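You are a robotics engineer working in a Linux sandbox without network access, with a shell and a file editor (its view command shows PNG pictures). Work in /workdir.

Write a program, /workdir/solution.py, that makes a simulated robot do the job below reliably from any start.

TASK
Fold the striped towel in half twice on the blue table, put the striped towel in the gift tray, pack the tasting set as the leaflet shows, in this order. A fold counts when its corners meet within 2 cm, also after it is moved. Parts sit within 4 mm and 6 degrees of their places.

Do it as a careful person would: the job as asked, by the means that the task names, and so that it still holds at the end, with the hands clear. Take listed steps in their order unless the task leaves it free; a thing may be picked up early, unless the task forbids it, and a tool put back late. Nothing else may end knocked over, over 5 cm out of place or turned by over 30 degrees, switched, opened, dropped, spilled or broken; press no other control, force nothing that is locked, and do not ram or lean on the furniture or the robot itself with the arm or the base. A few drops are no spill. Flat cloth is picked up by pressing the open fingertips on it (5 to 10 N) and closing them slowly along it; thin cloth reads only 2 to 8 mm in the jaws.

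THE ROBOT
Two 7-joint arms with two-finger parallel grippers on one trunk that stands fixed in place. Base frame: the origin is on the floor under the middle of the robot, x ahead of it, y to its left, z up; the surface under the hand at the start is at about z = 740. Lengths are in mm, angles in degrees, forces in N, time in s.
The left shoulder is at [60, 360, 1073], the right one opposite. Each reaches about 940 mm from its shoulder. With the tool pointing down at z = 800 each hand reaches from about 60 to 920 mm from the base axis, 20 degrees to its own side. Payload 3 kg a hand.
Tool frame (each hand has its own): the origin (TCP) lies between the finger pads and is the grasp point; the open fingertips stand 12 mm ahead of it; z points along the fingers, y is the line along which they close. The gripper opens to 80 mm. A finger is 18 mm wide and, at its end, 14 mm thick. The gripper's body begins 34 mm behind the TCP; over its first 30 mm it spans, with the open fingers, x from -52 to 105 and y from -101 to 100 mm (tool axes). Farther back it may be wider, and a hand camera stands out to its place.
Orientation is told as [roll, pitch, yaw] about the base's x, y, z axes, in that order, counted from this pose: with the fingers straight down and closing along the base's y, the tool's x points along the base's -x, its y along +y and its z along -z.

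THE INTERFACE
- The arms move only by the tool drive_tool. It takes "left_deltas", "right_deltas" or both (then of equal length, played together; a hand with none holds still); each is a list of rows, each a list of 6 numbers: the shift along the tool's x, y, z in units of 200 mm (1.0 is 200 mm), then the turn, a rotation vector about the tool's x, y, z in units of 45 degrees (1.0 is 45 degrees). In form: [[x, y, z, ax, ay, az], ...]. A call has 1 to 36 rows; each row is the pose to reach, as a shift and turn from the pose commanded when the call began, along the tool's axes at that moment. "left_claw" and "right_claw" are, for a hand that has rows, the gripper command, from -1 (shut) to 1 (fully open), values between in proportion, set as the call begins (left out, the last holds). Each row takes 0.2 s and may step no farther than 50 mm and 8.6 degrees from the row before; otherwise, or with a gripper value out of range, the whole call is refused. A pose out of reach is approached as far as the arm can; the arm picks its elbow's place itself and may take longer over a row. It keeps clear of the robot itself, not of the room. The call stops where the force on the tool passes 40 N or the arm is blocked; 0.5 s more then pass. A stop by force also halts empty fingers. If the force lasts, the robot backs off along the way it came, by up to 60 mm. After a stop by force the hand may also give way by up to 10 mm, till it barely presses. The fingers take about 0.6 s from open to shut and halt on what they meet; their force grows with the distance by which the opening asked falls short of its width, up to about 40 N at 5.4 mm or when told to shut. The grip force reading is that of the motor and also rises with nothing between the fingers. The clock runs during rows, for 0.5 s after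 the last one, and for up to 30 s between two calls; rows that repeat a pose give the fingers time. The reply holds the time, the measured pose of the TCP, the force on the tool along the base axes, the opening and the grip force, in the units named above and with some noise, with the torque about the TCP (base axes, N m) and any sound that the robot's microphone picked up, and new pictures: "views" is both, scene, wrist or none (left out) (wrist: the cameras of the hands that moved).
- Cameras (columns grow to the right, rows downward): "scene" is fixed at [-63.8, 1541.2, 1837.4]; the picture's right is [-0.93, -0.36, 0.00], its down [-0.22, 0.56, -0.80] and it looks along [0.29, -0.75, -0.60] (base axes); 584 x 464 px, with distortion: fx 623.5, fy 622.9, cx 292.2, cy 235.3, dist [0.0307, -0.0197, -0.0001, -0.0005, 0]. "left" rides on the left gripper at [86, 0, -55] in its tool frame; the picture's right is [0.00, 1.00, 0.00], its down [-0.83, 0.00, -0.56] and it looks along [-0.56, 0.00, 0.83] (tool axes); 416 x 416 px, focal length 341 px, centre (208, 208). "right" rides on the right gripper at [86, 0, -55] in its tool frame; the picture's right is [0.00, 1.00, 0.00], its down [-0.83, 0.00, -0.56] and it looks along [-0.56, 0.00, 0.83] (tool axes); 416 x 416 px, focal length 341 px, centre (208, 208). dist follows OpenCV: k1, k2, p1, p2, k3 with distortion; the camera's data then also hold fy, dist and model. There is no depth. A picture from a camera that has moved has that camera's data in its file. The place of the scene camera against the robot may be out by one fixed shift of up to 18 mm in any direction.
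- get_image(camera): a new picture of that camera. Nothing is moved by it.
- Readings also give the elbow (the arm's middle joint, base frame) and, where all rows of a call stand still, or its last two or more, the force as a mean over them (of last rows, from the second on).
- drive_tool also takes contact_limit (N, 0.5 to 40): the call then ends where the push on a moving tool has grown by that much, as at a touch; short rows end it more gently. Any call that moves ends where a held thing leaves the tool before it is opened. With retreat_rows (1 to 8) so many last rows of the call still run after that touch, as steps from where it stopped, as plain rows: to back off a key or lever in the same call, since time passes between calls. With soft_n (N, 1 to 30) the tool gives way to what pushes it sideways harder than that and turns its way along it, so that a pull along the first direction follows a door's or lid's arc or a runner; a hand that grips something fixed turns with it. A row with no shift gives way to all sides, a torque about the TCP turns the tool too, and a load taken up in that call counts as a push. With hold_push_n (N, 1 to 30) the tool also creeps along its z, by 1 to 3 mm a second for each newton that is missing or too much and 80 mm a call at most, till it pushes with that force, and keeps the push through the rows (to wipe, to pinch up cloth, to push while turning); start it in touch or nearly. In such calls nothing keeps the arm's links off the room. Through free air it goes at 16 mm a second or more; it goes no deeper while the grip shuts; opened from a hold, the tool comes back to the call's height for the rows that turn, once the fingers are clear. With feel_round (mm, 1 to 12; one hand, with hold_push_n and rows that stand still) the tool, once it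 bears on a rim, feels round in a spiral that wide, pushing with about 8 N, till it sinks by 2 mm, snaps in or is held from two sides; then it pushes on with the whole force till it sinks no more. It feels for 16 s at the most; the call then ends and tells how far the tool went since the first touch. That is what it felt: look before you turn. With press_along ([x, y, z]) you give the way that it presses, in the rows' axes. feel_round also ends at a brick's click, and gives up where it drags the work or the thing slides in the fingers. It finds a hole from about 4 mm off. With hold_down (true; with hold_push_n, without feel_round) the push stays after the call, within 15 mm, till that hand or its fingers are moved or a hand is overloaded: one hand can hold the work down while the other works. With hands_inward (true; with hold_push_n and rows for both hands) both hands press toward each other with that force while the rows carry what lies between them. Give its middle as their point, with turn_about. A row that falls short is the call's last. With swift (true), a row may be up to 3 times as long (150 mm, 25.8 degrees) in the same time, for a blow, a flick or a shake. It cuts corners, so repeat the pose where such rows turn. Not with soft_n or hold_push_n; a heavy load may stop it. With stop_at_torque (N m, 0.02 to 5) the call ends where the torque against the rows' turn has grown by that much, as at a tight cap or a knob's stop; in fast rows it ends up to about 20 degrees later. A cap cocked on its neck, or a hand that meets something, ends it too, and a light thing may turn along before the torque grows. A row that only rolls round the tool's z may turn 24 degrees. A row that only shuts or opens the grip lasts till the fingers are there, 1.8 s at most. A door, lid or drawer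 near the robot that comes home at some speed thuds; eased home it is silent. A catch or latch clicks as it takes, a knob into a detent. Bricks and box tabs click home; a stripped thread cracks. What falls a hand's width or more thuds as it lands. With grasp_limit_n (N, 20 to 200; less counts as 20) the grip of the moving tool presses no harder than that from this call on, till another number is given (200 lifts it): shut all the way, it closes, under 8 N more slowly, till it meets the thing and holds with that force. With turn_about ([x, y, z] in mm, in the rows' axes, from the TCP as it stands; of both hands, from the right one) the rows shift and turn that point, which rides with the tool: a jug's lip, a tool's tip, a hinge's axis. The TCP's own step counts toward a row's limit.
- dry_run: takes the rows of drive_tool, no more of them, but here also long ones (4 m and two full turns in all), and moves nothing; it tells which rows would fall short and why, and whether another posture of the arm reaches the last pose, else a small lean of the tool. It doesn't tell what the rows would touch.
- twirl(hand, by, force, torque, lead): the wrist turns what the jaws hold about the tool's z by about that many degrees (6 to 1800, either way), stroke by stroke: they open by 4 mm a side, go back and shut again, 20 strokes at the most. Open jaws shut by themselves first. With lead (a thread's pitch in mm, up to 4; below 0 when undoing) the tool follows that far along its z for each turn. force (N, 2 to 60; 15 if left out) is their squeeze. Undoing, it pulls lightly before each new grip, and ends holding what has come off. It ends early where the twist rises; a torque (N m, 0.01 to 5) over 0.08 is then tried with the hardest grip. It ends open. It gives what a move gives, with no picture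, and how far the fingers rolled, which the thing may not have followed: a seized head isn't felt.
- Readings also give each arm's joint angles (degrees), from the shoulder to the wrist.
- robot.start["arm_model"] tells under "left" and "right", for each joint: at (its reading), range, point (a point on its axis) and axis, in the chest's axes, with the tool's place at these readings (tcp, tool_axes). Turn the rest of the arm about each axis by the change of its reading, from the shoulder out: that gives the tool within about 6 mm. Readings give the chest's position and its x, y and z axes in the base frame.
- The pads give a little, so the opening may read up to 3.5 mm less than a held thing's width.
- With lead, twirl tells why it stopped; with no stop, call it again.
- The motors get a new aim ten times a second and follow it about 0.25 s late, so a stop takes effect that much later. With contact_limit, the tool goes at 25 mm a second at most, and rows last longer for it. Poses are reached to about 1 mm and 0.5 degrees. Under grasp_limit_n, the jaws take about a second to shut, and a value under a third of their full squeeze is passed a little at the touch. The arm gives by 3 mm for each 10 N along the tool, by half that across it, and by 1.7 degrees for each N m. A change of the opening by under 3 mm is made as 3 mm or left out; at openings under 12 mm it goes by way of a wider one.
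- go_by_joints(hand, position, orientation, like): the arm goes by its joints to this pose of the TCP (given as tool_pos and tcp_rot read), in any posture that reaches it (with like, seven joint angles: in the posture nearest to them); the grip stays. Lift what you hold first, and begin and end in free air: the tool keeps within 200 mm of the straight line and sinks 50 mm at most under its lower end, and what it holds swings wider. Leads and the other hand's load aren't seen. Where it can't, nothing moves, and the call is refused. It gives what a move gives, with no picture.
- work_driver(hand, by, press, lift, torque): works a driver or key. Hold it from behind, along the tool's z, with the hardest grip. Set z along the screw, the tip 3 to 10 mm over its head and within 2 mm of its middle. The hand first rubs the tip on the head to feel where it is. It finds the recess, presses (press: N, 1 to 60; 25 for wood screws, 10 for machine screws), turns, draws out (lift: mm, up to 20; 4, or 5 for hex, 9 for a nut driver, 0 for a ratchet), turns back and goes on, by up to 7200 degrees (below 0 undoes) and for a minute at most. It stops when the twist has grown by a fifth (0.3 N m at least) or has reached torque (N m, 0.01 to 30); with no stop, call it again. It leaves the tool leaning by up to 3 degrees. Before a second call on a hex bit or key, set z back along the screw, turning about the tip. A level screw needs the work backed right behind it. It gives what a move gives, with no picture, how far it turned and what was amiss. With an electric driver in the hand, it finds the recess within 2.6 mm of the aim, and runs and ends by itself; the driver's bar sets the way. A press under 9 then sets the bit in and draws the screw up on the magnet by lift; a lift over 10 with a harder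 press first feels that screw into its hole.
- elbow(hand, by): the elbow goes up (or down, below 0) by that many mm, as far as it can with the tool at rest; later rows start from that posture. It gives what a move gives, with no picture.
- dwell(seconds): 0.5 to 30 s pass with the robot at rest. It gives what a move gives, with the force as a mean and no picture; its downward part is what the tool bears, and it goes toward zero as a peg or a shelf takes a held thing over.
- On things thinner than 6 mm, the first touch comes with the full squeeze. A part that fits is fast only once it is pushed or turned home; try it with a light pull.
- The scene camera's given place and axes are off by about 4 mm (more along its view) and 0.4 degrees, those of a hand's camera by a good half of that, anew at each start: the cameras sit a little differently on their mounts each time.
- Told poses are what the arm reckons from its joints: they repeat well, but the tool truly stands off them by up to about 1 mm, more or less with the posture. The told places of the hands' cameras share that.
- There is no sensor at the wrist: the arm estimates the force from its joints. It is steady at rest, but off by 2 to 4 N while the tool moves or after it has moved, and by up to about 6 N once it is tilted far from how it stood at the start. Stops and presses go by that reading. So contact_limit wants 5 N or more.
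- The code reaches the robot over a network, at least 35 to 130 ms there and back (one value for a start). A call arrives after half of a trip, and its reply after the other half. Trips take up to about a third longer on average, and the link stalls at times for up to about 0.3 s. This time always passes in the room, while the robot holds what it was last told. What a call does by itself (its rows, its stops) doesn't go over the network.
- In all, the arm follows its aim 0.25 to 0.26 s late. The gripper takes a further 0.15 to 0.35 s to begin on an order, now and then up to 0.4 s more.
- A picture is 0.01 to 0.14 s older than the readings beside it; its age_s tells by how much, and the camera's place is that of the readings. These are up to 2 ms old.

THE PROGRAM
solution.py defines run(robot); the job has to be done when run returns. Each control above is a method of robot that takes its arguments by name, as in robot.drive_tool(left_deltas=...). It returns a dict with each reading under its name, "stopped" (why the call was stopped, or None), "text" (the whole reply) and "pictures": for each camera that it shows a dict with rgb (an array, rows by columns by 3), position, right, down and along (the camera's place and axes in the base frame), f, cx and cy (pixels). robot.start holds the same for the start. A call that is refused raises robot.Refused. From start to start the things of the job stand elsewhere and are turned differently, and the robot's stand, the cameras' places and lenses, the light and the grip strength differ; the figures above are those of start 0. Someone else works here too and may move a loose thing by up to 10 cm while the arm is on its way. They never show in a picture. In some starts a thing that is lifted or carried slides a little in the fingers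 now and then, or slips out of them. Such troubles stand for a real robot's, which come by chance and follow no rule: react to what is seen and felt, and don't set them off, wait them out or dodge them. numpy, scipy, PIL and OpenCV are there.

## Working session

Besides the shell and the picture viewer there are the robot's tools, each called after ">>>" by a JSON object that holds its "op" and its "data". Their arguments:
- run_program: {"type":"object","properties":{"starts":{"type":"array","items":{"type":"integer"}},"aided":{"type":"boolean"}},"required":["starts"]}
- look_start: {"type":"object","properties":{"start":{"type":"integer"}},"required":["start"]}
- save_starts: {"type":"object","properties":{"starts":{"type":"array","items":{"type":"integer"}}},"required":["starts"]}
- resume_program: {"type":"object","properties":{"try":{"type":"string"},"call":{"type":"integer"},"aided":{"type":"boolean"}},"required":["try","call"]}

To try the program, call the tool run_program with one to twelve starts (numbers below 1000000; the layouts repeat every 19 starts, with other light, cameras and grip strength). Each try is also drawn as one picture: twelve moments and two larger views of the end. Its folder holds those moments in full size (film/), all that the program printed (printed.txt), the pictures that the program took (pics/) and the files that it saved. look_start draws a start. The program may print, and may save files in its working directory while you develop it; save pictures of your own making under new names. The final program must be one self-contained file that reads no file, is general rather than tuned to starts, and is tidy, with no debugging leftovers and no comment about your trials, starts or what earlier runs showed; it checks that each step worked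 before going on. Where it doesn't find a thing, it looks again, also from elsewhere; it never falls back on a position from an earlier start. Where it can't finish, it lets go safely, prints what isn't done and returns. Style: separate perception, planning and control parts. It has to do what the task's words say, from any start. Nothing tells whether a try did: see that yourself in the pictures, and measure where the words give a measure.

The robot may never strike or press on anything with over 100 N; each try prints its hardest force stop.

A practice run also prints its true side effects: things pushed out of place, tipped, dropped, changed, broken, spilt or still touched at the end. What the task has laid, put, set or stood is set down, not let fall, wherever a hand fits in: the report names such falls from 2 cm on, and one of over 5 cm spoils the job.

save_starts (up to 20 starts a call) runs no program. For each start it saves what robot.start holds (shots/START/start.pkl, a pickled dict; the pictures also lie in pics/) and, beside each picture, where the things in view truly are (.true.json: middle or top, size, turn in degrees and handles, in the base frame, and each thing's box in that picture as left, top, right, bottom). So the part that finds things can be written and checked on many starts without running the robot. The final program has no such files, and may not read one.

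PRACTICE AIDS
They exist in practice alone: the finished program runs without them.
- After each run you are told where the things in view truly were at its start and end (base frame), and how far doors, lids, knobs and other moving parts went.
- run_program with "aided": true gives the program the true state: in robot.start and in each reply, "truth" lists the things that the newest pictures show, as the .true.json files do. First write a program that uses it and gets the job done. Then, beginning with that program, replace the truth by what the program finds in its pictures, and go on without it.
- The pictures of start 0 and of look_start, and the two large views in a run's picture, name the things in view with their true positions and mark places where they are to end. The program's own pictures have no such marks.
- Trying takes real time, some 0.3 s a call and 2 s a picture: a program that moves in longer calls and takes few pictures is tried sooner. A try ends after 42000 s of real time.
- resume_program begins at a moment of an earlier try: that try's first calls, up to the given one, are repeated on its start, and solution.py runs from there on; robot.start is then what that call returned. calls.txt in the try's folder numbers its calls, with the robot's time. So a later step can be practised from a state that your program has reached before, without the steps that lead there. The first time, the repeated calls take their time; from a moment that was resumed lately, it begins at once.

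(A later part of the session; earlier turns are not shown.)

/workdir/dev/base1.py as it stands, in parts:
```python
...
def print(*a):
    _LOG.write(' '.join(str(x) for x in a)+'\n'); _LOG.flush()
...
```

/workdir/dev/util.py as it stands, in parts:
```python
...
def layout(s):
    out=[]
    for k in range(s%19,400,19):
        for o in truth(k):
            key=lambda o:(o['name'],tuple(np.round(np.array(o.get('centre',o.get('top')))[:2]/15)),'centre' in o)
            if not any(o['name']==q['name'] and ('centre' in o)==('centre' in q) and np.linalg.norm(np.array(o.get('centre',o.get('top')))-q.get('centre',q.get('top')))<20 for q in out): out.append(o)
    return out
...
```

```bash
cd /workdir; cat src/f_parts.py
```

```text
# ---------------------------------------------------------------- the parts of the tasting set

# A part is a stack of round sections. Each end of one shows discs, as (radius, paint), one over the other.
# Rims are its sharp circles seen from above: (radius, height, 1 or -1 if it gets brighter or darker outward, else 0).
# Skirts are the lower edges seen from the side: (radius, height). The jaws take it at grip, where it is width wide.
Section = namedtuple("Section", "radius low high wall top bottom")
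Kind = namedtuple("Kind", "sections rims skirts grip width")
Part = namedtuple("Part", "name foot axes score")


def caddy(paint):
    body = Section(25.0, 0, 64, paint + " wall", [(24.4, "tin")], [(25.0, paint)])
    return Kind([body], [(24.4, 64.3, 0)], [(25.0, 2.2)], 50, 50.0)


def caddy_lid(paint):
    body = Section(27.0, 0, 18, paint + " wall", [(26.0, paint), (20.1, "gold"), (18.2, paint)], [(27.0, paint)])
    return Kind([body], [(18.25, 18.3, 1), (20.1, 18.3, -1), (25.4, 18.0, 0)], [(27.1, 1.1)], 15, 54.0)


KINDS = {
    "green caddy": caddy("green"),
    "red caddy": caddy("red"),
    "cup": Kind([Section(25.5, 0, 50, "china wall", [(25.5, "china"), (22.3, "grey")], [(25.5, "china")])],
                [(22.25, 49.8, 1), (25.5, 49.9, 0)], [(24.9, 3.7)], 41, 51.0),
    "green lid": caddy_lid("green"),
    "red lid": caddy_lid("red"),
    "infuser": Kind([Section(20.5, 0, 34, "steel wall", [], [(20.5, "steel")]),
                     Section(27.0, 34, 40, "steel wall", [(27.0, "steel"), (17.5, "grey")], [(27.0, "steel")])],
                    [(17.3, 38.9, 1), (27.05, 39.9, 0)], [(27.05, 33.9), (20.5, 2.7)], 43, 54.0),
    "cup lid": Kind([Section(16.0, 0, 7, "china wall", [], [(16.0, "china")]),
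                     Section(27.0, 7, 11, "china", [(27.0, "china")], [(27.0, "china")]),
                     Section(8.2, 11, 25, "china", [(8.2, "china")], [])],
                    [(26.9, 10.8, 0), (8.1, 24.3, 0)], [(26.7, 7.2)], 24, 16.5),
}

# A paint's tint lies near a stretch of (redness, blueness), since walls mirror the table; then its brightness.
PAINTS = {
    "table": ((-0.070, 0.100), (-0.095, 0.135), 0.020, (-2.1, -0.8)),
    "green": ((-0.330, -0.190), (-0.130, -0.070), 0.040, (-2.2, -0.7)),
    "green wall": ((-0.330, -0.170), (-0.150, 0.060), 0.035, (-2.4, -1.1)),
    "red": ((0.560, 0.000), (0.120, 0.000), 0.050, (-2.2, -0.5)),
    "red wall": ((0.560, 0.000), (0.020, 0.110), 0.040, (-2.4, -1.1)),
    "gold": ((-0.150, -0.150), (0.250, -0.110), 0.045, (-1.25, -0.4)),
    "tin": ((-0.040, 0.020), (-0.015, 0.020), 0.020, (-2.7, -1.4)),
    "grey": ((-0.025, 0.005), (-0.020, -0.005), 0.016, (-1.9, -0.9)),
    "china": ((-0.085, -0.005), (-0.070, 0.025), 0.016, (-1.15, -0.4)),
    "china wall": ((-0.085, 0.000), (-0.105, 0.100), 0.016, (-1.7, -0.6)),
    "steel": ((-0.030, 0.020), (-0.020, 0.005), 0.015, (-0.7, 0.0)),
    "steel wall": ((-0.025, 0.010), (-0.070, 0.090), 0.015, (-1.7, 0.0)),
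    "towel": ((-0.013, -0.011), (-0.003, -0.020), 0.011, (-1.3, -0.3)),
}


def tallness(name):
    return KINDS[name].sections[-1].high


def centre(part):
    return part.foot + part.axes[:, 2] * tallness(part.name) / 2


def paint_likeness(view):
    """How much each pixel looks like table or towel, then how much more like each other paint than like table."""
    rows, columns = np.indices(view.image.shape[:2])
    tones = tone(view.colour(np.stack([columns, rows], -1)))
    maps = []
    for start, end, width, (dark, bright) in PAINTS.values():
        stretch, tint = np.float32(np.subtract(end, start)), tones[..., 1:] - np.float32(start)
        off = norm(tint - (tint @ stretch / (stretch @ stretch)).clip(0, 1)[..., None] * stretch) / width
        maps.append(np.exp(-0.5 * (off ** 2 + ((tones[..., 0] - tones[..., 0].clip(dark, bright)) / 0.2) ** 2)))
    return np.stack([np.maximum(maps[0], 0.8 * maps[-1])] + [likeness - 0.5 * maps[0] for likeness in maps[1:-1]])


def drawing(view, part, step):
    """Pixels, some mm apart, that a part and a band of table round it would cover, and their paints."""
    zoom = (centre(part) - view.origin) @ view.axes[:, 2] / view.focal / step
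    size = int(130 / step)
    corner = view.project(centre(part)) - size / 2 / zoom

    def circle(radius, height):
        pixels = view.project(part.foot + ring(radius, height, 20)[0] @ part.axes.T)
        return np.int32((pixels - corner) * zoom * 16)

    canvas = np.zeros((size, size), np.uint8)
    number = list(PAINTS).index
    eye = (view.origin - part.foot) @ part.axes[:, 2]
    for section in sorted(KINDS[part.name].sections, key=lambda each: -abs((each.low + each.high) / 2 - eye)):
        hull = cv2.convexHull(np.vstack([circle(section.radius, section.low), circle(section.radius, section.high)]))
        cv2.fillConvexPoly(canvas, hull, number(section.wall), shift=4)
        if not section.low < eye < section.high:
            height, discs = (section.high, section.top) if eye > section.low else (section.low, section.bottom)
            for radius, paint in discs:
                cv2.fillConvexPoly(canvas, circle(radius, height), number(paint), shift=4)
    rows, columns = np.nonzero(cv2.distanceTransform(np.uint8(canvas == 0), cv2.DIST_L2, 3) * step < 7.5)
    return corner + np.column_stack([columns, rows]) / zoom, canvas[rows, columns]


def best_match(views, likenesses, part, reach, step):
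    """The part moved to where, within reach, the views look most like it."""
    steps = np.arange(-reach, reach + 0.1, step)
    shifts = np.stack(np.meshgrid(steps, steps, [0.0]), -1).reshape(-1, 3)
    total, seen = np.zeros(len(shifts)), np.zeros(len(shifts))
    for view, likeness in zip(views, likenesses):
        moved = view.project(centre(part) + shifts)
        if (centre(part) - view.origin) @ view.axes[:, 2] < 90 or not view.shows(moved).any():
            continue
        pixels, paints = drawing(view, part, min(step, 3.5))
        u, v = np.int32(pixels + (moved - view.project(centre(part)))[:, None] + 0.5).clip(0, likeness.shape[1] - 1).T
        values, used = likeness[paints[:, None], v, u], np.unique(paints)
        band = paints == 0
        values[band] -= 0.5 * likeness[used[1:, None, None], v[band], u[band]].max(0, initial=0)
        members = np.float32(paints == used[:, None])
        areas, shown = members.sum(1, keepdims=True), members @ np.isfinite(values)
        weights = shown / np.sqrt(areas) / np.sqrt(areas).sum()
        total += (weights * np.sqrt((members @ np.nan_to_num(values) / np.maximum(shown, 1)).clip(0))).sum(0)
        seen += weights.sum(0)
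    scores = (total / np.maximum(seen, 0.85)) ** 2
    return part._replace(foot=part.foot + shifts[np.argmax(scores)], score=scores.max())


def upright(name, place, height=0.0):
    return Part(name, above(place, height), np.eye(3), 0.0)


def recognise(views, guesses, reach):
    """The guesses that the views bear out, best first: each part once, and no two in one place."""
    likenesses = [paint_likeness(view) for view in views]
    rough = sorted((best_match(views, likenesses, guess, reach, 5.0) for guess in guesses), key=lambda part: -part.score)
    fine = [best_match(views, likenesses, part, 4.5, 1.5) for part in rough[:60] if part.score > 0.3]
    parts = {}
    for part in sorted(fine, key=lambda part: -part.score):
        taken = any(apart(centre(part), centre(other)) < 38 for other in parts.values())
        if part.score > 0.45 and part.name not in parts and not taken:
            parts[part.name] = part
    return parts


def likely_places(views, table):
    """Places, 50 mm apart, near which something small stands out from the table."""
    standing_out = (usually(blueness(tones) < 0.15, tones) for tones in (overhead(views, h) for h in (15, 50)))
    things = np.any([morph(mask, cv2.MORPH_OPEN, 15) & ~morph(mask, cv2.MORPH_OPEN, 110) for mask in standing_out], 0)
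    return np.unique(np.round(MAP[things & on_table(table, MAP)][:, :2] / 50), axis=0) * 50


def part_outline(name, foot, axes, view, whole):
    """A part's rims, and with whole also its skirts: points, tangents, which show, which get brighter."""
    def curve(points, tangents, shown=True, change=0):
        return points, tangents * (change or 1), np.full(len(points), shown), np.full(len(points), change != 0)

    kind, eye = KINDS[name], (view.origin - foot) @ axes
    curves = [curve(*ring(radius, height), change=change) for radius, height, change in kind.rims]
    for radius, height in kind.skirts if whole else ():
        points, tangents = ring(radius, height)
        curves.append(curve(points, tangents, points[:, :2] @ eye[:2] > 1.5 * radius ** 2))
    points, tangents, shown, brighter = joined(curves)
    rays = eye - points
    for section in kind.sections:
        for height in (section.low, section.high):
            crossing = points + rays * (height - points[:, 2:]) / rays[:, 2:]
            shown &= (points[:, 2] > section.low - 1) | (norm(crossing[:, :2]) > section.radius + 0.5)
    return foot + points @ axes.T, tangents @ axes.T, shown, brighter


def fit_part(views, name, place, guess, spread, reaches, whole=False):
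    """Fits the values from which place gives a part's foot and axes."""
    brighter = part_outline(name, *place(guess), views[0], whole)[3]
    fit = fit_outline(views, lambda values, view: part_outline(name, *place(values), view, whole)[:3], guess, spread,
                      reaches, lambda profiles: np.where(brighter[:, None], brightening(profiles), contrast(profiles)))
    return Part(name, *place(fit.values), fit.support)


def measure_standing(view, part):
    """The exact place of an upright part; its score is the share of its rims that were found."""
    def place(values):
        return np.r_[values, part.foot[2]], np.eye(3)

    return fit_part([view], part.name, place, part.foot[:2], [5.0, 5.0], (8, 4, 3))


def measure_held(view, part):
    """The exact place of a part in the jaws, which may have slid and turned between the pads."""
    position, rotation = view.tool

    def place(values):
        swing = turn(rotation[:, 1], values[3])
        return position + rotation @ values[:3] + swing @ (part.foot - position), swing @ part.axes

    def fit(guess):
        return fit_part([view], part.name, place, np.array(guess, float), [4, 1, 4, 5], (14, 8, 4, 3), True)

    best = fit((0, 0, 0, 0))
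    if best.score < 0.0:
        others = [fit((x, 0, z, swing)) for x in (-5, 0, 5) for z in (-4, 0, 4, 8) for swing in (-14, 0, 14)]
        best = max(others + [best], key=lambda each: each.score)
    return best
```

```bash
cd /workdir; cat dev/base1.py; echo ------; cat dev/c6.py; echo ------; cat dev/c7.py; echo ------; cat dev/e15.py
```

```text
import numpy as np, pickle, cv2, json
from scipy.spatial.transform import Rotation as Rot
_LOG=open('log.txt','w')
def print(*a):
    _LOG.write(' '.join(str(x) for x in a)+'\n'); _LOG.flush()
R0=np.diag([-1.,1.,-1.])
X=np.array([1.,0,0]); Y=np.array([0,1.,0]); Z=np.array([0,0,1.]); H=('left','right')
def rpy(r,p,y): return Rot.from_euler('xyz',[r,p,y],degrees=True).as_matrix()@R0
def unit(v): v=np.array(v,float); return v/np.linalg.norm(v)
def tilt(R,u,deg): return Rot.from_rotvec(np.cross(Z,u)*np.radians(deg)).as_matrix()@R
def op(mm): return mm/40-1
class Bot:
    def __init__(s,robot):
        s.r=robot; s.last=robot.start; s.truth=robot.start.get('truth'); s.shots=[]; s.errs=[]
    def pose(s,h): return np.array(s.last[h+'_tool_pos'],float),rpy(*s.last[h+'_tcp_rot'])
    def gap(s,h): return s.last[h+'_finger_gap']
    def rel(s,h,d,R=None): p,Q=s.pose(h); return (p+np.array(d,float),Q if R is None else R)
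    def call(s,rows,claw=None,tag=None,**kw):
        a={h+'_deltas':v for h,v in rows.items()}
        if claw: a.update({h+'_claw':float(op(c)) for h,c in claw.items()})
        if tag: kw['views']='wrist'
        s.last=s.r.drive_tool(**a,**kw); s.note(s.last,tag)
        if s.last['stopped']: print('STOPPED',s.last['stopped'][:90],[s.last[h+'_tool_pos'] for h in rows])
        return s.last
    def note(s,r,tag):
        if r.get('truth') is not None: s.truth=r['truth']
        if tag:
            for c,p in r['pictures'].items():
                s.shots.append(dict({k:v for k,v in p.items() if k!='rgb'},png=cv2.imencode('.png',p['rgb'])[1],tag=tag,cam=c,truth=r.get('truth'),tcp=s.pose(c) if c in H else None,gap=s.gap(c) if c in H else None))
            pickle.dump(s.shots,open('shots.pkl','wb'))
    def still(s,hs,n=1,**kw): return s.call({h:[[0.]*6]*n for h in hs},**kw)
    def go(s,step=40,ang=7,hold=0,wait=0,tag=None,**kw):
        W={h:kw.pop(h) for h in H if h in kw}; W={h:w if isinstance(w,list) else [w] for h,w in W.items()}
        n=max(map(len,W.values())); W={h:[s.pose(h)]+w+[w[-1]]*(n-len(w)) for h,w in W.items()}
        W={h:[(np.array(p,float),R) for p,R in w] for h,w in W.items()}
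        P={h:[w[0]]*wait for h,w in W.items()}
        for i in range(n):
            rv={h:Rot.from_matrix(w[i][1].T@w[i+1][1]).as_rotvec() for h,w in W.items()}
            k=max(1,*(int(np.ceil(max(np.linalg.norm(w[i+1][0]-w[i][0])/step,np.degrees(np.linalg.norm(rv[h]))/ang))) for h,w in W.items()))
            for h,w in W.items(): P[h]+=[(w[i][0]+(w[i+1][0]-w[i][0])*j/k,w[i][1]@Rot.from_rotvec(rv[h]*j/k).as_matrix()) for j in range(1,k+1)]
        P={h:v+[v[-1]]*hold for h,v in P.items()}; N=len(P[h])
        for i in range(0,N,36):
            rows={}
            for h,v in P.items():
                p,R=s.pose(h); rows[h]=[list(map(float,np.r_[R.T@(q-p)/200,Rot.from_matrix(R.T@Q).as_rotvec()/(np.pi/4)])) for q,Q in v[i:i+36]]
            s.call(rows,tag=tag if i+36>=N else None,**kw)
            if s.last['stopped']: return False
            if 'short by' in s.last['text']:
                print('SHORT',[l[:200] for l in s.last['text'].split('\n') if 'short by' in l],[(s.last[h+'_tool_pos'],[int(a) for a in s.last[h+'_joint angles']]) for h in P]); return False
        for h,v in P.items():
            p,R=s.pose(h); e=p-v[-1][0]; s.errs.append((s.last['time'],h[0],e.round(1).tolist(),round(np.degrees(Rot.from_matrix(R.T@v[-1][1]).magnitude()),1),step))
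        json.dump(s.errs,open('errs.json','w'))
        return True
    def pic(s,c,tag):
        r=s.r.get_image(camera=c); s.note(r,tag); return r['pictures'][c]
    def say(s,tag='',hands=H):
        l=s.last
        print(tag,'t',l['time'],*[f"| {h[0]} {l[h+'_tool_pos']} Fz{l[h+'_wrist_force'][2]} gap {l[h+'_finger_gap']}" for h in hands])
def things(t): return t['things'] if isinstance(t,dict) else t
def find(t,name,key='centre'): return [o for o in things(t) if o['name']==name and key in o]
CAMP=np.array([86,0,-55.]); CAMA=np.array([-.5615,0,.8275])
def lookat(target,d,yaw,pitch,roll=0):
    R=rpy(roll,pitch,yaw)
    return (np.array(target,float)-R@CAMA*d-R@CAMP,R)
def towel(b):
    t=find(b.truth,'striped towel')
    return t[0] if t else None
def corners(b): return np.array(towel(b)['own_corners'])
def tw(b,tag=''):
    t=towel(b); print(tag,t and (np.array(t['own_corners'])-[b.E,0,740]).astype(int).tolist(),t and t['top_z']-740)
def spread(b,tag):
    c=corners(b); tw(b,tag+' SPREAD %.1f'%max(np.linalg.norm(p-q) for p in c for q in c))
------
def pinchn(b,g,R,W,F=6,z0=759,lim=30,tag=None):
    hs=list(g)
    b.go(**{h:[(np.r_[g[h][:2],860],R[h]),(np.r_[g[h][:2],785],R[h])] for h in hs},claw={h:W for h in hs})
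    for h in hs:
        b.go(**{h:(np.r_[g[h][:2],z0],R[h])},step=12)
        b.still([h],5,hold_push_n=F)
        b.still([h],claw={h:0},grasp_limit_n=lim,hold_push_n=F,tag=tag)
        if b.last['stopped']: b.still([h],2,claw={h:0},grasp_limit_n=lim)
    tw(b,'pinch %s'%[b.gap(h) for h in hs])
def hanglay(b,g,R,u,L,land,zr,tag):
    "lay moving along u; hands end at land[h]"
    P=lambda h,s,z:(np.r_[(land[h]-u*s)[:2],740+z],R[h])
    b.go(**{h:[b.rel(h,Z*60),b.rel(h,Z*(L+15)),P(h,L+67,L+25)] for h in H},step=25,hold=3,tag=tag+'hang'); tw(b,'hang %s'%[b.gap(h) for h in H])
    b.go(**{h:[P(h,L+52,L+8),P(h,L-30,L-14),P(h,52,72),P(h,18,zr+16),P(h,0,zr)] for h in H},step=20)
    b.still(H,claw={h:40 for h in H})
    b.go(**{h:[b.rel(h,u*8+Z*20),b.rel(h,Z*170)] for h in H},step=25,tag=tag+'up'); spread(b,'up')
def fold1(b,xe,yc,W=42,bias=1.5,ins=8):
    NL,NR,FR,FL=corners(b); u=unit((FL+FR-NL-NR)*[1,1,0]); a=np.degrees(np.arctan2(u[1],u[0])); n=np.cross(Z,u)
    g={'right':(NL+NR)/2+u*ins+n*bias,'left':(FL+FR)/2-u*ins+n*bias}; D=np.linalg.norm(g['left']-g['right'])
    b.go(right=(np.r_[g['right'][0]+20,g['right'][1]-20,1000],rpy(0,8,a)),left=(np.r_[g['left'][0]+20,g['left'][1]+40,1000],rpy(0,-5,a)),tag='towel')
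    pinchn(b,g,{h:rpy(0,0,a) for h in H},W,z0=757)
    hanglay(b,g,{h:rpy(0,0,0) for h in H},-Y,197,{'right':np.array([xe+ins,yc-98,0]),'left':np.array([xe+ins+D,yc-98,0])},19,'f1')
YAW={'left':-90,'right':90}
def survey(b):
    b.go(left=lookat([520,290,740],600,0,26),right=lookat([520,-300,740],600,0,26),claw={h:80 for h in H},tag='survey')
def drag(b,G,psi0,tray,hz,W,mode):
    h='right'; d=lambda a:np.array([np.cos(np.radians(a)),np.sin(np.radians(a)),0])
    a=tray['yaw']-90; psi=(a-37)%180-180; C=np.array(tray['top'])
    off=180 if mode==0 else 90
    R=lambda p:rpy(0,0,p+off-(0 if mode==0 else -0))
    g=G-d(psi0)*(20 if mode==0 else 18)
    pinchn(b,{h:g},{h:R(psi0)},W,z0=760,tag='tip')
    Gf=C+d(psi)*105; A=Gf-d(psi)*340; A[0]=max(A[0],b.E+50)
    p=b.pose(h)[0].copy(); p[2]=0; com=p-d(psi0)*125; path=[]
    A[2]=Gf[2]=0
    for q in (A,Gf):
        n=int(np.linalg.norm(q-p)/20)+1
        for i in range(1,n+1):
            r=p+(q-p)*i/n; v=unit(r-com); com=r-v*125
            rem=np.linalg.norm(r-Gf); z=740+(hz if rem>50 else 44+(hz-44)*rem/50)
            if q is A: z=min(z,760+12*i)
            path.append((r+Z*z,R(np.degrees(np.arctan2(v[1],v[0])))))
        p=q
    k=len(path)-12
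    b.go(right=path[:k],step=25,tag='drag'); spread(b,'drag')
    b.go(right=path[k:k+5],step=25,tag='drag'); b.go(right=path[k+5:]+[(Gf+Z*763,path[-1][1])],step=25,tag='drag'); spread(b,'in')
    b.still([h],claw={h:36}); b.go(right=b.rel(h,Z*120))
    b.go(right=lookat(C,330,0,20),claw={'right':80},tag='tray'); spread(b,'tray'); print('tray centre',np.array(towel(b)['centre'])-tray['top'],towel(b)['lies_open'],psi)
------
from scipy.optimize import minimize
SH={'left':np.array([60,360.]),'right':np.array([60,-360.])}
def lean(h,th): return tilt(rpy(0,0,YAW[h]),-X,th)
def tippose(h,tip,th,W):
    t=np.radians(th); zt=np.array([np.sin(t),0,-np.cos(t)]); yt=np.array([np.cos(t),0,np.sin(t)])
    return (np.array(tip,float)+W/2*yt-12*zt,lean(h,th))
def pagelift(b,E,e,ys,th=18,hh=18,push=10,inw=14,name='lift'):
    hs=list(ys); T=lambda h,x,z,t=th,W=80:tippose(h,[x,ys[h],740+z],t,W)
    b.go(**{h:T(h,e-8,100) for h in hs},claw={h:80 for h in hs},tag=name+'hover')
    b.go(**{h:T(h,e-8,25) for h in hs},step=25)
    xp=min(e+push,E-12)
    b.go(**{h:T(h,e-2,-hh) for h in hs},step=12)
    b.go(**{h:[T(h,xp,-hh),T(h,min(xp+8,E-8),0,26),T(h,xp+inw,14,32)] for h in hs},step=6,ang=3)
    for W1,dx,z in((50,4,22),(24,7,28),(0,9,32)):
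        b.go(**{h:T(h,xp+inw+dx,z,32,W1) for h in hs},step=9,wait=1,claw={h:W1 for h in hs},tag=name+'shut' if W1==0 else None)
    tw(b,'closed %s'%[b.gap(h) for h in hs])
def toedge(b,E,d,F):
    c=corners(b); xe=c[:2,0].mean(); y=c[:2,1].mean()-98; h='right'; R=rpy(0,0,0); x=xe+d+16
    b.go(left=([E+250,y+260,1000],rpy(0,0,-60)),right=[([x,y,830],R),([x,y,775],R)],claw={h:50})
    b.go(right=([x,y,758],R),step=12); b.still([h],5,hold_push_n=F)
    b.go(right=b.rel(h,X*(E-d-xe)),step=6,hold=1,hold_push_n=F); b.say('dragged',[h])
    b.go(right=b.rel(h,Z*100),step=25,tag='edge'); tw(b,'edge')
def fold2(b,E,ys,dy,za,xa,low,tl,k,xe):
    P=lambda h,x,z,t=0,dy=0:([x,ys[h]+dy,740+z],lean(h,t))
    xf=corners(b)[2:,0].mean(); xs=xf-148.5
    b.go(**{h:[P(h,E+30,80,20,dy*.3),P(h,xs-30,za-15,8,dy*.6),P(h,xs+xa,za,0,dy)] for h in H},step=20,tag='top'); tw(b,'top')
    b.go(**{h:[P(h,xs+xa/2+62,za-30,-tl*.6,dy),P(h,xf-k-26,low+42,-tl,dy)] for h in H},step=15,tag='mid'); tw(b,'mid')
    b.go(**{h:[P(h,xf-k,low,-tl,dy)] for h in H},step=12,tag='land'); tw(b,'land')
    b.still(H,claw={h:24 for h in H})
    b.go(**{h:[b.rel(h,[22,0,4]),b.rel(h,[24,0,40],lean(h,-tl*.5)),b.rel(h,[-40,0,150],lean(h,0))] for h in H},step=15,tag='folded'); spread(b,'folded')
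def dirn(a): return np.array([np.cos(np.radians(a)),np.sin(np.radians(a))])
def trail(p0,psi0,via,n=40,l=130):
    t=np.linspace(0,1,n+1)[1:,None]; P=(1-t)**3*p0+3*t*(1-t)**2*via[0]+3*t*t*(1-t)*via[1]+t**3*via[2]
    a=np.radians(psi0); A=[]; S=[]; p=p0
    for r in P:
        s=r-p; st=np.arctan2(s[1],s[0])-a; st=(st+np.pi)%(2*np.pi)-np.pi; a+=st-2*np.arctan(np.tan(st/2)*np.exp(-np.hypot(*s)/l)); A.append(a); S.append((st,np.hypot(*s))); p=r
    return P,np.degrees(A),np.array(S)
def plan_drag(p0,psi0,Gf,psi,E):
    def cost(v):
        P,A,S=trail(p0,psi0,[v[:2],v[2:],Gf]); r=np.linalg.norm(P-SH['right'],axis=1); com=P[:,0]-100*np.cos(np.radians(A))
        pen=lambda x:np.sum(np.maximum(x,0)**2)/len(x)
        return (A[-1]-psi)**2+np.sum(S[:,1]*(.02+S[:,0]**4*.1))+pen(285-r)+pen(r-780)+pen(E+30-P[:,0])+pen(E+90-com)+pen(P[:,0]-max(Gf[0],E+330))+pen(com-max(E+300,Gf[0]+100))
    r=min((minimize(cost,np.r_[p0+dirn(a0)*100,Gf-dirn(psi)*150],method='Nelder-Mead',options=dict(maxfev=400,xatol=2,fatol=.2)) for a0 in(psi0,-60)),key=lambda r:r.fun)
    return trail(p0,psi0,[r.x[:2],r.x[2:],Gf])
def drag2(b,G,psi0,tray,hz,W):
    h='right'; psi=(tray['yaw']-127)%180-180; C=np.array(tray['top']); R=lambda p,t=0:tilt(rpy(0,0,p+180),-np.r_[dirn(p),0],t)
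    g=G[:2]-dirn(psi0)*20
    pinchn(b,{h:g},{h:R(psi0)},W,z0=760,tag='tip')
    Gf=C[:2]+dirn(psi)*95; P,A,S=plan_drag(g,psi0,Gf,psi,b.E); s=np.cumsum(S[:,1]); rem=s[-1]-s
    print('plan',psi,A[-1].round(),s[-1].round(),np.degrees(S[::5,0]).round())
    z=np.minimum(np.minimum(25+s*.8,hz),40+rem*.5)
    path=[(np.r_[p,740+zz],R(a,12*np.clip(1-r/150,0,1))) for p,a,zz,r in zip(P,A,z,rem)][1::2]
    b.go(right=path[:10],step=25); spread(b,'drag')
    b.go(right=path[10:]+[(np.r_[Gf,764],path[-1][1])],step=25,tag='in')
    b.still([h],claw={h:36}); b.go(right=b.rel(h,Z*150))
    b.go(right=lookat(C,380,0,20),claw={'right':80},tag='tray'); spread(b,'tray'); t=towel(b); v=np.array(t['centre'])-corners(b).mean(0)
    print('tray centre',np.array(t['centre'])-tray['top'],t['lies_open'],np.degrees(np.arctan2(v[1],v[0])).round()-psi)
------
def run(robot):
    b=Bot(robot); s=startno(robot); b.E=E=EDGE[s%19]
    V={0:(140,20,21,15,8),16:(140,20,35,25,14),10:(150,20,35,25,14),9:(130,30,35,25,14),5:(140,20,45,25,22),8:(150,20,45,25,22),7:(130,30,45,25,22),11:(145,10,28,22,8),2:(140,40,28,22,8),14:(155,20,28,22,12),18:(140,20,55,25,30),12:(135,45,35,25,14)}[s]
    print('start',s,V)
    survey(b)
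    tray=find(robot.start['truth'],'gift tray','top') or find(b.shots[0]['truth'],'gift tray','top'); tray=tray[0]
    ty=towel(b)['centre'][1]; yc=float(np.clip(ty-10,-25,30))
    fold1(b,E+25,yc)
    toedge(b,E,28,5)
    c=corners(b); xe=c[:2,0].min(); yf=c[:2,1].mean(); dy=c[2:,1].mean()-yf
    if np.linalg.norm(c[0]-c[1])>25: return
    ys={'left':yf-22,'right':yf-197+26}
    b.go(right=([E+80,yc-150,930],rpy(0,0,60)),left=([E+230,yc+160,930],rpy(0,0,-60)),claw={h:80 for h in H},tag='strip')
    pagelift(b,E,xe,ys)
    if min(b.gap(h) for h in H)<1: return
    fold2(b,E,ys,dy+5,*V,xe)
    c=corners(b); k=c.mean(0)
    b.go(left=([E+150,300,980],rpy(0,0,-60)),right=b.rel('right',Z*20,rpy(0,0,53)),tag='pack')
    drag2(b,k-X*145-Y*192,-127,tray,70,50)
```

```bash
cd /workdir; cat dev/e16.py; echo -----; cat dev/lib.py; echo -----; cat dev/t16.py; python3 dev/t16.py 2>&1 | tail -30
```

```text
SH={'left':np.array([60,360.]),'right':np.array([60,-360.])}
def dirn(a): return np.array([np.cos(np.radians(a)),np.sin(np.radians(a)),0])
def dry(b,h,poses):
    p,R=b.pose(h)
    t=b.r.dry_run(**{h+'_deltas':[list(map(float,np.r_[R.T@(q-p)/200,Rot.from_matrix(R.T@Q).as_rotvec()/(np.pi/4)])) for q,Q in poses]})['text']
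    return 'every row is in reach' in t
def txt(b,tag,h='right'):
    L=[l for l in b.last['text'].split('\n') if not l.startswith(('left_','right_','time','chest'))]
    print(' ',tag,'z %.1f'%(b.pose(h)[0][2]-740),b.pose(h)[0][:2],'F',b.last[h+'_wrist_force'],'gap',b.gap(h),'|',' '.join(L)[:330])
PARK={'left':([430,420,1000],rpy(0,0,0)),'right':([430,-380,1000],rpy(0,0,0))}
def near(b,c):
    L=[o for o in things(b.truth) if 'centre' in o and 'size' in o and o['size'][0]<60]
    return min(L,key=lambda o:np.linalg.norm(np.array(o['centre'][:2])-c[:2])+ (0 if o['name']==b.cur else 500)) if L else None
def grab(b,h,c,z,cands,W,tag,top):
    for yaw,pit in cands:
        R=rpy(0,pit,yaw); g=np.r_[c[:2],740+z]; hv=np.r_[c[:2],740+top]-R[:,2]*80
        if dry(b,h,[(hv+Z*40,R),(hv,R),(g,R)]): break
    else: print('NO GRASP'); return None
    b.go(**{h:[(np.r_[b.pose(h)[0][:2],max(b.pose(h)[0][2],900)],b.pose(h)[1]),(np.r_[hv[:2],900],R),(hv,R)]},claw={h:W},tag=tag+'_hover')
    b.go(**{h:(g,R)},step=25); b.still([h],claw={h:0},grasp_limit_n=20)
    b.go(**{h:b.rel(h,Z*90)},step=30,tag=tag+'_held'); print(tag,h,(yaw,pit),'gap',b.gap(h),near(b,c))
    return R
def run(robot):
    b=Bot(robot); s=startno(robot); b.E=E=EDGE[s%19]
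    off={0:0,16:0,10:1,9:1,5:2,8:2,7:3,11:0,2:3,13:0,18:4,12:1.5}[s]; print('start',s,off)
    survey(b); T=things(b.shots[0]['truth']); tray=find(T,'gift tray')[0]; tc=np.array(towel(b)['centre'])
    u=dirn(tray['yaw']); v=dirn(tray['yaw']+90); holes=[np.r_[tray['centre'][:2],760]+v*125+u*k*65 for k in(-1,0,1)]
    byname=lambda n:[np.array(o['centre']) for o in find(T,n)]
    cad=byname('tea caddy'); lids=byname('caddy lid')
    b.go(left=PARK['left'])
    bear=np.degrees(np.arctan2(*(holes[1][:2]-SH['right'])[::-1])); y0=(tray['yaw']-bear+70)%180-70+bear
    for k,(yaw,d) in enumerate(((y0,230),(y0+90 if y0-bear<20 else y0-90,230),(y0+180 if y0-bear<10 else y0-170 if y0-bear>60 else y0+130,300))):
        P=lookat(holes[1],d,yaw,15); ok=dry(b,'right',[P]); print('cal',round(yaw),ok)
        if ok: b.go(right=P,tag='cal')
    jobs=[('cup','tasting cup',byname('tasting cup')[0],42,50,1,5),('cadA','tea caddy',cad[0],52,64,0,5),('cadB','tea caddy',cad[1],52,64,2,5),
      ('lidA','caddy lid',lids[0],15,18,0,53),('lidB','caddy lid',lids[1],15,18,2,53),('inf','cup infuser',byname('cup infuser')[0],45,40,1,18),('clid','cup lid',byname('cup lid')[0],23,25,1,52)]
    left=[j[2] for j in jobs]
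    for n,(tag,name,c,z,top,hi,zb) in enumerate(jobs):
        b.cur=name; others=left[n+1:]; hole=holes[hi]; W=40 if tag=='clid' else 70
        def cands(h,c):
            d=c[:2]-SH[h]; be=np.degrees(np.arctan2(d[1],d[0])); out=[]
            for pit in(0,-12,12,-20,20):
                for dy in(0,20,-20,45,-45,70,-70,90):
                    y=be+dy; n_=dirn(y+90)
                    if all(min(np.linalg.norm((c+n_*sg*44-o)[:2]) for sg in(1,-1))>40 for o in others): out.append((round(y),pit))
            return out
        pc=[(round(y),p) for p in(0,-12,12,-20,20) for y in(y0,y0+180 if y0-bear<20 else y0-180)]
        for py,pp in pc:
            if dry(b,'right',[(hole+Z*130,rpy(0,pp,py)),(np.r_[hole[:2],740+zb+z],rpy(0,pp,py))]): break
        else: print('NO PLACE'); return
        z0=0
        if np.linalg.norm(c[:2]-SH['right'])>740:
            R=grab(b,'left',c,z,cands('left',c)[:14],W,tag+'L',top)
            if R is None: continue
            st=np.array([tc[0]-20,tc[1]+20,742.]); pit=Rot.from_matrix(R@R0).as_euler('xyz',degrees=True)[1]; R=rpy(0,pit,-35)
            b.go(left=[(st+Z*(z+90),R),(st+Z*(z+8),R)]); b.go(left=(st+Z*(z-4),R),step=6,contact_limit=6); txt(b,'set','left')
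            b.still(['left'],claw={'left':W}); b.go(left=[b.rel('left',Z*80)],step=30,tag=tag+'_staged'); o=near(b,st); c=np.array(o['centre']); z0=o['foot_top_z'][0]-740; print('staged',o)
            b.go(left=[b.rel('left',Z*60),PARK['left']])
        R=grab(b,'right',c,z+z0,[(y,pp) for y,p in cands('right',c) if p==0],W,tag+'R',top)
        if R is None: continue
        R=rpy(0,pp,py); a=hole+dirn(s*40+n*100)*off; A=lambda zz:(np.r_[a[:2],740+zz+z],R)
        b.go(right=[(np.r_[b.pose('right')[0][:2],900],b.pose('right')[1]),(np.r_[(a-R[:,0]*55)[:2],900],R)],tag=tag+'_aim')
        ze={'cup':20,'cadA':20,'cadB':20,'lidA':69,'lidB':69,'inf':55,'clid':60}[tag]
        b.go(right=[A(max(ze+30,80)),A(ze+6)],step=25,tag=tag+'_over'); print(' over',near(b,a)['centre'],a.round(1),(py,pp))
        b.go(right=A(zb-8),step=5,contact_limit=6); txt(b,'touch (%d)'%(zb+z))
        pa=[float(x) for x in R.T@-Z]
        b.still(['right'],3,hold_push_n=20 if 'lid' in tag and tag!='clid' else 9,**(dict(feel_round=5,press_along=pa) if b.pose('right')[0][2]-740>zb+z+5 or tag[:3]=='lid' else {})); txt(b,'feel')
        b.still(['right'],claw={'right':30 if tag=='clid' else 66}); b.go(right=b.rel('right',Z*90),step=25,tag=tag+'_done'); o=near(b,hole); print(' DONE',o['centre'],o['tilt'],o['foot_top_z'],hole.round(1))
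        if tag[:3]=='lid':
            b.go(right=(np.r_[hole[:2],740+95],R),claw={'right':20},step=25); b.go(right=(np.r_[hole[:2],740+70],R),step=5,contact_limit=6); txt(b,'top')
            b.still(['right'],12,hold_push_n=30); txt(b,'press')
            b.go(right=b.rel('right',Z*70),claw={'right':66},step=25,tag=tag+'_pressed'); o=near(b,hole); print(' PRESSED',o['centre'],o['tilt'],o['foot_top_z'])
        b.go(right=[b.rel('right',Z*40),PARK['right']])
    b.go(right=lookat(holes[1]+Z*30,250,y0+90 if y0-bear<20 else y0-90,-15),tag='end')
-----
import sys,glob,re,os; sys.path.insert(0,'/workdir/dev')
from util import truth,layout,get,start
from shots import load,montage,disp
from col import T,allruns
for f in sorted(glob.glob('/workdir/src/[a-z]_*.py')): exec(compile(open(f).read(),f,'exec'))
np.set_printoptions(precision=2,suppress=True,linewidth=200)
import pickle
try: MOUNTS=pickle.load(open('/workdir/tmp/mounts.pkl','rb'))
except Exception: MOUNTS={}
def views(run,s,raw=False):
    L=load(run,s); bal={}; out=[]
    for p in L:
        if p['cam'] not in HANDS: continue
        if p['cam'] not in bal: bal[p['cam']]=table_balance(View(p,p['tcp'],p['gap']))
        v=View(p,p['tcp'],p['gap'],np.zeros(3) if raw else MOUNTS.get((s,p['cam']),np.zeros(3)),bal[p['cam']]); v.tag=p['tag']; v.cam=p['cam']; v.truth=T(p) if p['truth'] else None; out.append(v)
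    return out
def runsof(r): return sorted(int(re.search(r'start(\d+)',f).group(1)) for f in glob.glob(f'/workdir/runs/{r}_start*/shots.pkl'))
def named(t):
    o={}
    for n,k in(('tasting cup','cup'),('cup infuser','infuser'),('cup lid','cup lid')):
        for q in get(t,n): o[k]=q
    for n,k in(('tea caddy','caddy'),('caddy lid','lid')):
        q=get(t,n)
        if len(q)==2: o['green '+k],o['red '+k]=q
    return o
def show(v,marks=(),label='',k=1):
    im=np.clip(v.image[...,::-1]*330,0,255).astype(np.uint8); im=cv2.resize(im,None,fx=k,fy=k)
    for pts,col in marks:
        for u in (np.reshape(pts,(-1,2))+.5)*k:
            if np.all(np.abs(u)<5000): cv2.circle(im,(int(u[0]),int(u[1])),1,col,-1)
    im=im[::-1,::-1].copy(); cv2.putText(im,label,(3,410*k),0,.6*k,(0,255,255),2); return im
-----
exec(open('/workdir/dev/lib.py').read())
from keys_gen import EDGE
print([np.nanpercentile(tone(v.sample(np.array(get(v.truth,'striped towel')[0]['centre'])+plane_grid((-100,100),(-150,150),5,-740))).reshape(-1,3),50,axis=0).round(3).tolist() for s in(0,9,16,5,7,10) for v in views('020',s)[:1]])
for s in range(19):
    L=layout(s); t=get(L,'gift tray')[0]; tr=Tray(np.array(t['centre'][:2])+heading(t['yaw']+90)[:2]*126,t['yaw']); H=np.array([tr.hole(k) for k in(-1,0,1)])
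    out=[]
    for n in('samples carton','leaflet'):
        c=get(L,n)
        if not c: out.append(None); continue
        c=c[0]; P=np.array([h+x*heading(tr.row)[:2]+y*heading(tr.row+90)[:2] for h in H for x in(-35,0,35) for y in np.linspace(-101,101,9)])
        d=np.abs((P-c['centre'][:2])@turn(Z,c['yaw'])[:2,:2])-np.array(c['size'][:2])/2; out.append(int(norm(d.clip(0)).min()))
    be=bearing(tr.middle-SHOULDER['right'])
    print(s,EDGE[s],tr.middle.round(),'row-bear %d'%wrap(tr.row-be,0,180),norm(H-SHOULDER['right']).round(),norm(H-SHOULDER['left']).round(),out,'parts R',sorted(int(apart(o['centre'],SHOULDER['right'])) for o in L if 'centre' in o and 'size' in o and o['size'][0]<60))
[[-0.5360000133514404, -0.009999999776482582, -0.012000000104308128], [-0.5720000267028809, -0.014000000432133675, -0.010999999940395355], [-0.4970000088214874, -0.013000000268220901, -0.012000000104308128], [-0.5019999742507935, -0.003000000026077032, -0.01899999938905239], [-0.5099999904632568, -0.004000000189989805, -0.01600000075995922], [-0.5569999814033508, -0.014999999664723873, -0.010999999940395355]]
0 250 [ 383. -354.] row-bear -79 [341. 323. 317.] [848. 784. 720.] [242, 259] parts R [669, 733, 801, 827, 867, 958, 1014]
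1 250 [ 410. -498.] row-bear -62 [410. 376. 351.] [990. 927. 864.] [223, 222] parts R [553, 611, 671, 673, 730, 787, 813]
2 350 [ 430. -286.] row-bear 70 [361. 377. 404.] [798. 745. 694.] [None, 286] parts R [827, 914, 924, 940, 1006, 1010, 1071]
3 300 [ 683. -552.] row-bear -89 [656. 652. 656.] [1065. 1105. 1147.] [None, 217] parts R [654, 731, 732, 787, 851, 908, 983]
4 350 [ 473. -410.] row-bear 74 [404. 416. 438.] [917. 874. 833.] [None, 209] parts R [706, 782, 783, 881, 945, 953, 962]
5 250 [ 428. -256.] row-bear -2 [317. 382. 448.] [700. 718. 740.] [201, 154] parts R [703, 821, 844, 884, 940, 948, 1014]
6 350 [ 600. -602.] row-bear 19 [654. 592. 530.] [1141. 1103. 1067.] [None, None] parts R [723, 787, 807, 854, 900, 924, 952]
7 300 [ 496. -289.] row-bear -12 [377. 441. 506.] [744. 782. 823.] [208, 166] parts R [682, 717, 826, 837, 877, 917, 1019]
8 300 [ 537. -500.] row-bear -2 [563. 497. 432.] [1033.  984.  936.] [129, 283] parts R [695, 799, 801, 915, 939, 971, 1057]
9 300 [ 698. -358.] row-bear -87 [638. 638. 644.] [ 910.  961. 1013.] [None, 52] parts R [762, 817, 830, 852, 893, 919, 996]
10 350 [ 719. -312.] row-bear -67 [638. 661. 689.] [ 879.  941. 1004.] [None, None] parts R [736, 793, 896, 924, 1036, 1064, 1092]
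11 250 [ 353. -254.] row-bear 24 [254. 312. 373.] [704. 681. 663.] [None, 268] parts R [769, 800, 831, 839, 946, 952, 1084]
12 300 [ 467. -568.] row-bear 30 [514. 457. 401.] [1038. 1013.  992.] [220, 290] parts R [659, 746, 767, 822, 873, 933, 952]
13 400 [ 798. -592.] row-bear 86 [780. 773. 772.] [1172. 1204. 1240.] [None, None] parts R [662, 705, 773, 808, 860, 878, 951]
14 250 [ 495. -545.] row-bear 25 [533. 473. 415.] [1032. 1004.  980.] [141, 194] parts R [660, 730, 755, 820, 830, 883, 941]
15 250 [ 605. -510.] row-bear -63 [539. 565. 597.] [ 965. 1026. 1088.] [21, 70] parts R [518, 577, 619, 659, 672, 698, 744]
16 250 [ 633. -396.] row-bear -75 [561. 574. 594.] [ 890.  948. 1008.] [None, 29] parts R [698, 718, 777, 826, 854, 879, 973]
17 350 [ 715. -568.] row-bear 83 [698. 687. 683.] [1104. 1136. 1171.] [None, None] parts R [617, 678, 718, 808, 829, 851, 891]
18 400 [ 540. -344.] row-bear -73 [503. 480. 467.] [915. 852. 789.] [None, 271] parts R [852, 884, 923, 1001, 1073, 1101, 1117]
```

```bash
cd /workdir; cat dev/util.py dev/keys_gen.py | cut -c1-400 | head -50; cat dev/shots.py; cat dev/map.py | head -40; ls tmp | head -50; python3 - <<'E'
exec(open('/workdir/dev/lib.py').read())
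for o in layout(15): print(o)
E
```

```text
import pickle,json,numpy as np,cv2,glob
def truth(s):
    out=[]
    for f in sorted(glob.glob(f'/workdir/shots/{s}/pics/*.true.json')):
        for o in json.load(open(f))['things']:
            o={k:v for k,v in o.items() if k!='box'}
            if o not in out: out.append(o)
    return out
def layout(s):
    out=[]
    for k in range(s%19,400,19):
        for o in truth(k):
            key=lambda o:(o['name'],tuple(np.round(np.array(o.get('centre',o.get('top')))[:2]/15)),'centre' in o)
            if not any(o['name']==q['name'] and ('centre' in o)==('centre' in q) and np.linalg.norm(np.array(o.get('centre',o.get('top')))-q.get('centre',q.get('top')))<20 for q in out): out.append(o)
    return out
def get(t,n,k='centre'): return [o for o in t if o['name']==n and k in o]
def start(s): return pickle.load(open(f'/workdir/shots/{s}/start.pkl','rb'))
def top(p,z,x0=-200,x1=1000,y0=-700,y1=700,sc=.5):
    xs=np.arange(x1,x0,-1/sc); ys=np.arange(y1,y0,-1/sc)
    X,Y=np.meshgrid(xs,ys,indexing='ij'); P=np.stack([X,Y,np.full_like(X,z)],-1)-p['position']
    d=P@np.array(p['along']); u=P@np.array(p['right'])/d*p['f']+p['cx']; v=P@np.array(p['down'])/d*p['f']+p['cy']
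    u[d<=0]=-5
    return cv2.remap(p['rgb'],u.astype('f4'),v.astype('f4'),1)[...,::-1].copy()
KEYS= {3: (515.1, 156.4, 467.5, -305.4), 84: (487.6, 249.3, 511.6, -203.1), 8: (580.1, 316.7, 589.0, -182.2), 5: (608.3, 239.5, 629.8, -272.2), 17: (482.3, 50.9, 473.6, -410.7), 76: (517.3, 155.7, 494.0, -215.7), 27: (612.8, 197.3, 534.6, -169.6), 46: (466.1, 217.5, 619.8, -241.3), 95: (514.5, 186.3, 498.1, -229.9), 9: (526.1, 245.8, 502.0, -157.4), 2: (643.4, 265.2, 558.0, -167.8), 57: (528.5, 22
def startno(robot):
    p=np.array(robot.start['left_tool_pos'][:2]+robot.start['right_tool_pos'][:2]); return min(KEYS,key=lambda k:np.linalg.norm(p-KEYS[k]))
EDGE=[250,250,350,300,350,250,350,300,300,300,350,250,300,400,250,250,250,350,400]
import pickle,glob,cv2,numpy as np,sys
def load(run,s): 
    L=pickle.load(open(f'/workdir/runs/{run}_start{s}/shots.pkl','rb'))
    for p in L: p['rgb']=cv2.imdecode(p['png'],1)
    return L
def montage(ims,cols,sc,out='/workdir/tmp/a.png'):
    ims=[cv2.resize(i,None,fx=sc,fy=sc,interpolation=cv2.INTER_AREA if sc<1 else cv2.INTER_CUBIC) for i in ims]
    while len(ims)%cols: ims.append(np.zeros_like(ims[0]))
    cv2.imwrite(out,np.vstack([np.hstack(ims[i:i+cols]) for i in range(0,len(ims),cols)]))
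def disp(p,label=''):
    im=p['rgb'][::-1,::-1,::-1].copy(); g=np.clip(110/max(im.mean(),1),1,2.0); im=np.clip(im*g,0,255).astype(np.uint8)
    cv2.putText(im,label,(3,408),0,0.7,(0,255,255),2); return im
if __name__=='__main__':
    run,starts,tags,cams,cols,sc=sys.argv[1:7]; ims=[]
    for s in starts.split(','):
        for p in load(run,s):
            if p['tag'] in tags.split(',') and p['cam'][0] in cams: ims.append(disp(p,f"{s} {p['tag']} {p['cam'][0]}"))
    montage(ims,int(cols),float(sc)); print(len(ims))
import sys; sys.path.insert(0,'dev')
from util import *
def draw(s,sc=.3):
    im=np.full((int(1000*sc),int(1400*sc),3),255,np.uint8); L=layout(s)
    P=lambda p:(int((700-p[1])*sc),int((1130-p[0])*sc))
    def rect(c,sz,yaw,col,th=1):
        a=np.radians(yaw); u=np.array([np.cos(a),np.sin(a)]); v=np.array([-u[1],u[0]])
        cv2.polylines(im,[np.array([P(np.array(c[:2])+i*u*sz[0]/2+j*v*sz[1]/2) for i,j in((1,1),(1,-1),(-1,-1),(-1,1))])],True,col,th,16)
    for o in L:
        c=o.get('centre',o.get('top'))
        if o['name']=='striped towel': rect(c,(297,395),0,(0,0,220))
        elif 'size' in o and o['size'][0]<60: cv2.circle(im,P(c),int(27*sc),(0,120,0) if o['size'][2]>30 else (0,200,200),-1)
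        elif 'size' in o: rect(c,o['size'],o['yaw'],{'blue table':(200,0,0),'gift tray':(0,0,0)}.get(o['name'],(0,120,200)))
    for y in (360,-360):
        cv2.circle(im,P((60,y)),int(802*sc),(180,180,180),1); cv2.circle(im,P((60,y)),int(280*sc),(180,180,180),1)
    cv2.putText(im,str(s),(5,20),0,.7,(0,0,0),2)
    return im
if __name__=='__main__':
    ims=[draw(s) for s in range(19)]; ims.append(ims[0]*0)
    cv2.imwrite('tmp/a.png',np.vstack([np.hstack(ims[i:i+4]) for i in range(0,20,4)]))
a.png
b.png
l.py
lay.py
log.txt
mounts.pkl
scenes0.png
scenes12.png
scenes18.png
scenes6.png
{'name': 'striped towel', 'centre': [456.0, -152.0, 741.0], 'corners': [[308.0, 45.0, 741.0], [308.0, -349.0, 742.0], [605.0, -350.0, 741.0], [605.0, 45.0, 741.0]], 'top_z': 750.0, 'own_corners': [[308.0, 45.0, 741.0], [308.0, -349.0, 742.0], [605.0, -350.0, 741.0], [605.0, 45.0, 741.0]], 'lies_open': 1.0}
{'name': 'blue table', 'top': [590.0, -140.0, 740.0], 'size': [1180.0, 680.0], 'yaw': -90.0}
{'name': 'gift tray', 'top': [448.0, -540.0, 745.0], 'size': [198.0, 252.0], 'yaw': -79.0}
{'name': 'gift tray', 'centre': [481.0, -534.0, 752.0], 'size': [208.0, 330.0, 24.0], 'yaw': -79.0, 'tilt': 0, 'foot_top_z': [740.0, 764.0]}
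{'name': 'tea caddy', 'centre': [497.0, 151.0, 772.0], 'size': [50.0, 50.0, 64.0], 'yaw': -3.0, 'tilt': 0, 'foot_top_z': [740.0, 804.0]}
{'name': 'tea caddy', 'centre': [291.0, 104.0, 772.0], 'size': [50.0, 50.0, 64.0], 'yaw': -24.0, 'tilt': 0, 'foot_top_z': [740.0, 804.0]}
{'name': 'tasting cup', 'centre': [584.0, 169.0, 765.0], 'size': [51.0, 51.0, 50.0], 'yaw': 28.0, 'tilt': 0, 'foot_top_z': [740.0, 790.0]}
{'name': 'cup infuser', 'centre': [653.0, -71.0, 760.0], 'size': [54.0, 54.0, 40.0], 'yaw': -9.0, 'tilt': 0, 'foot_top_z': [740.0, 780.0]}
{'name': 'cup lid', 'centre': [328.0, 199.0, 752.0], 'size': [54.0, 54.0, 25.0], 'yaw': 78.0, 'tilt': 0, 'foot_top_z': [740.0, 765.0]}
{'name': 'caddy lid', 'centre': [405.0, 247.0, 749.0], 'size': [54.0, 54.0, 18.0], 'yaw': -86.0, 'tilt': 0, 'foot_top_z': [740.0, 758.0]}
{'name': 'caddy lid', 'centre': [380.0, 121.0, 749.0], 'size': [54.0, 54.0, 18.0], 'yaw': -94.0, 'tilt': 0, 'foot_top_z': [740.0, 758.0]}
{'name': 'leaflet', 'centre': [811.0, -120.0, 873.0], 'size': [420.0, 193.0, 265.0], 'yaw': -87.0, 'tilt': 0, 'foot_top_z': [740.0, 1005.0]}
{'name': 'samples carton', 'centre': [825.0, -580.0, 805.0], 'size': [220.0, 160.0, 130.0], 'yaw': -93.0, 'tilt': 0, 'foot_top_z': [740.0, 870.0]}
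```

View /workdir/start0/pics/000_scene.png

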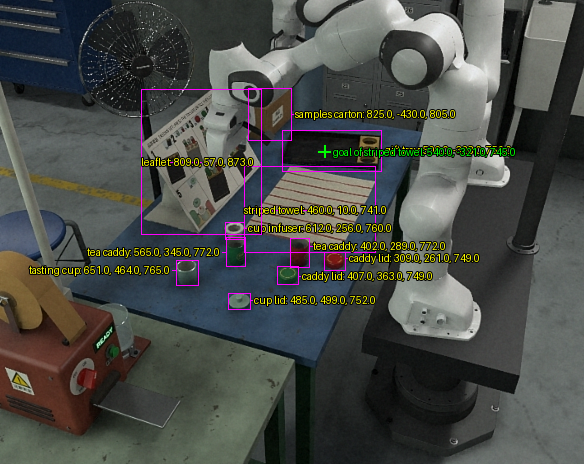

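```bash
cd /workdir; python3 dev/map.py
```

```text
(no output)
```

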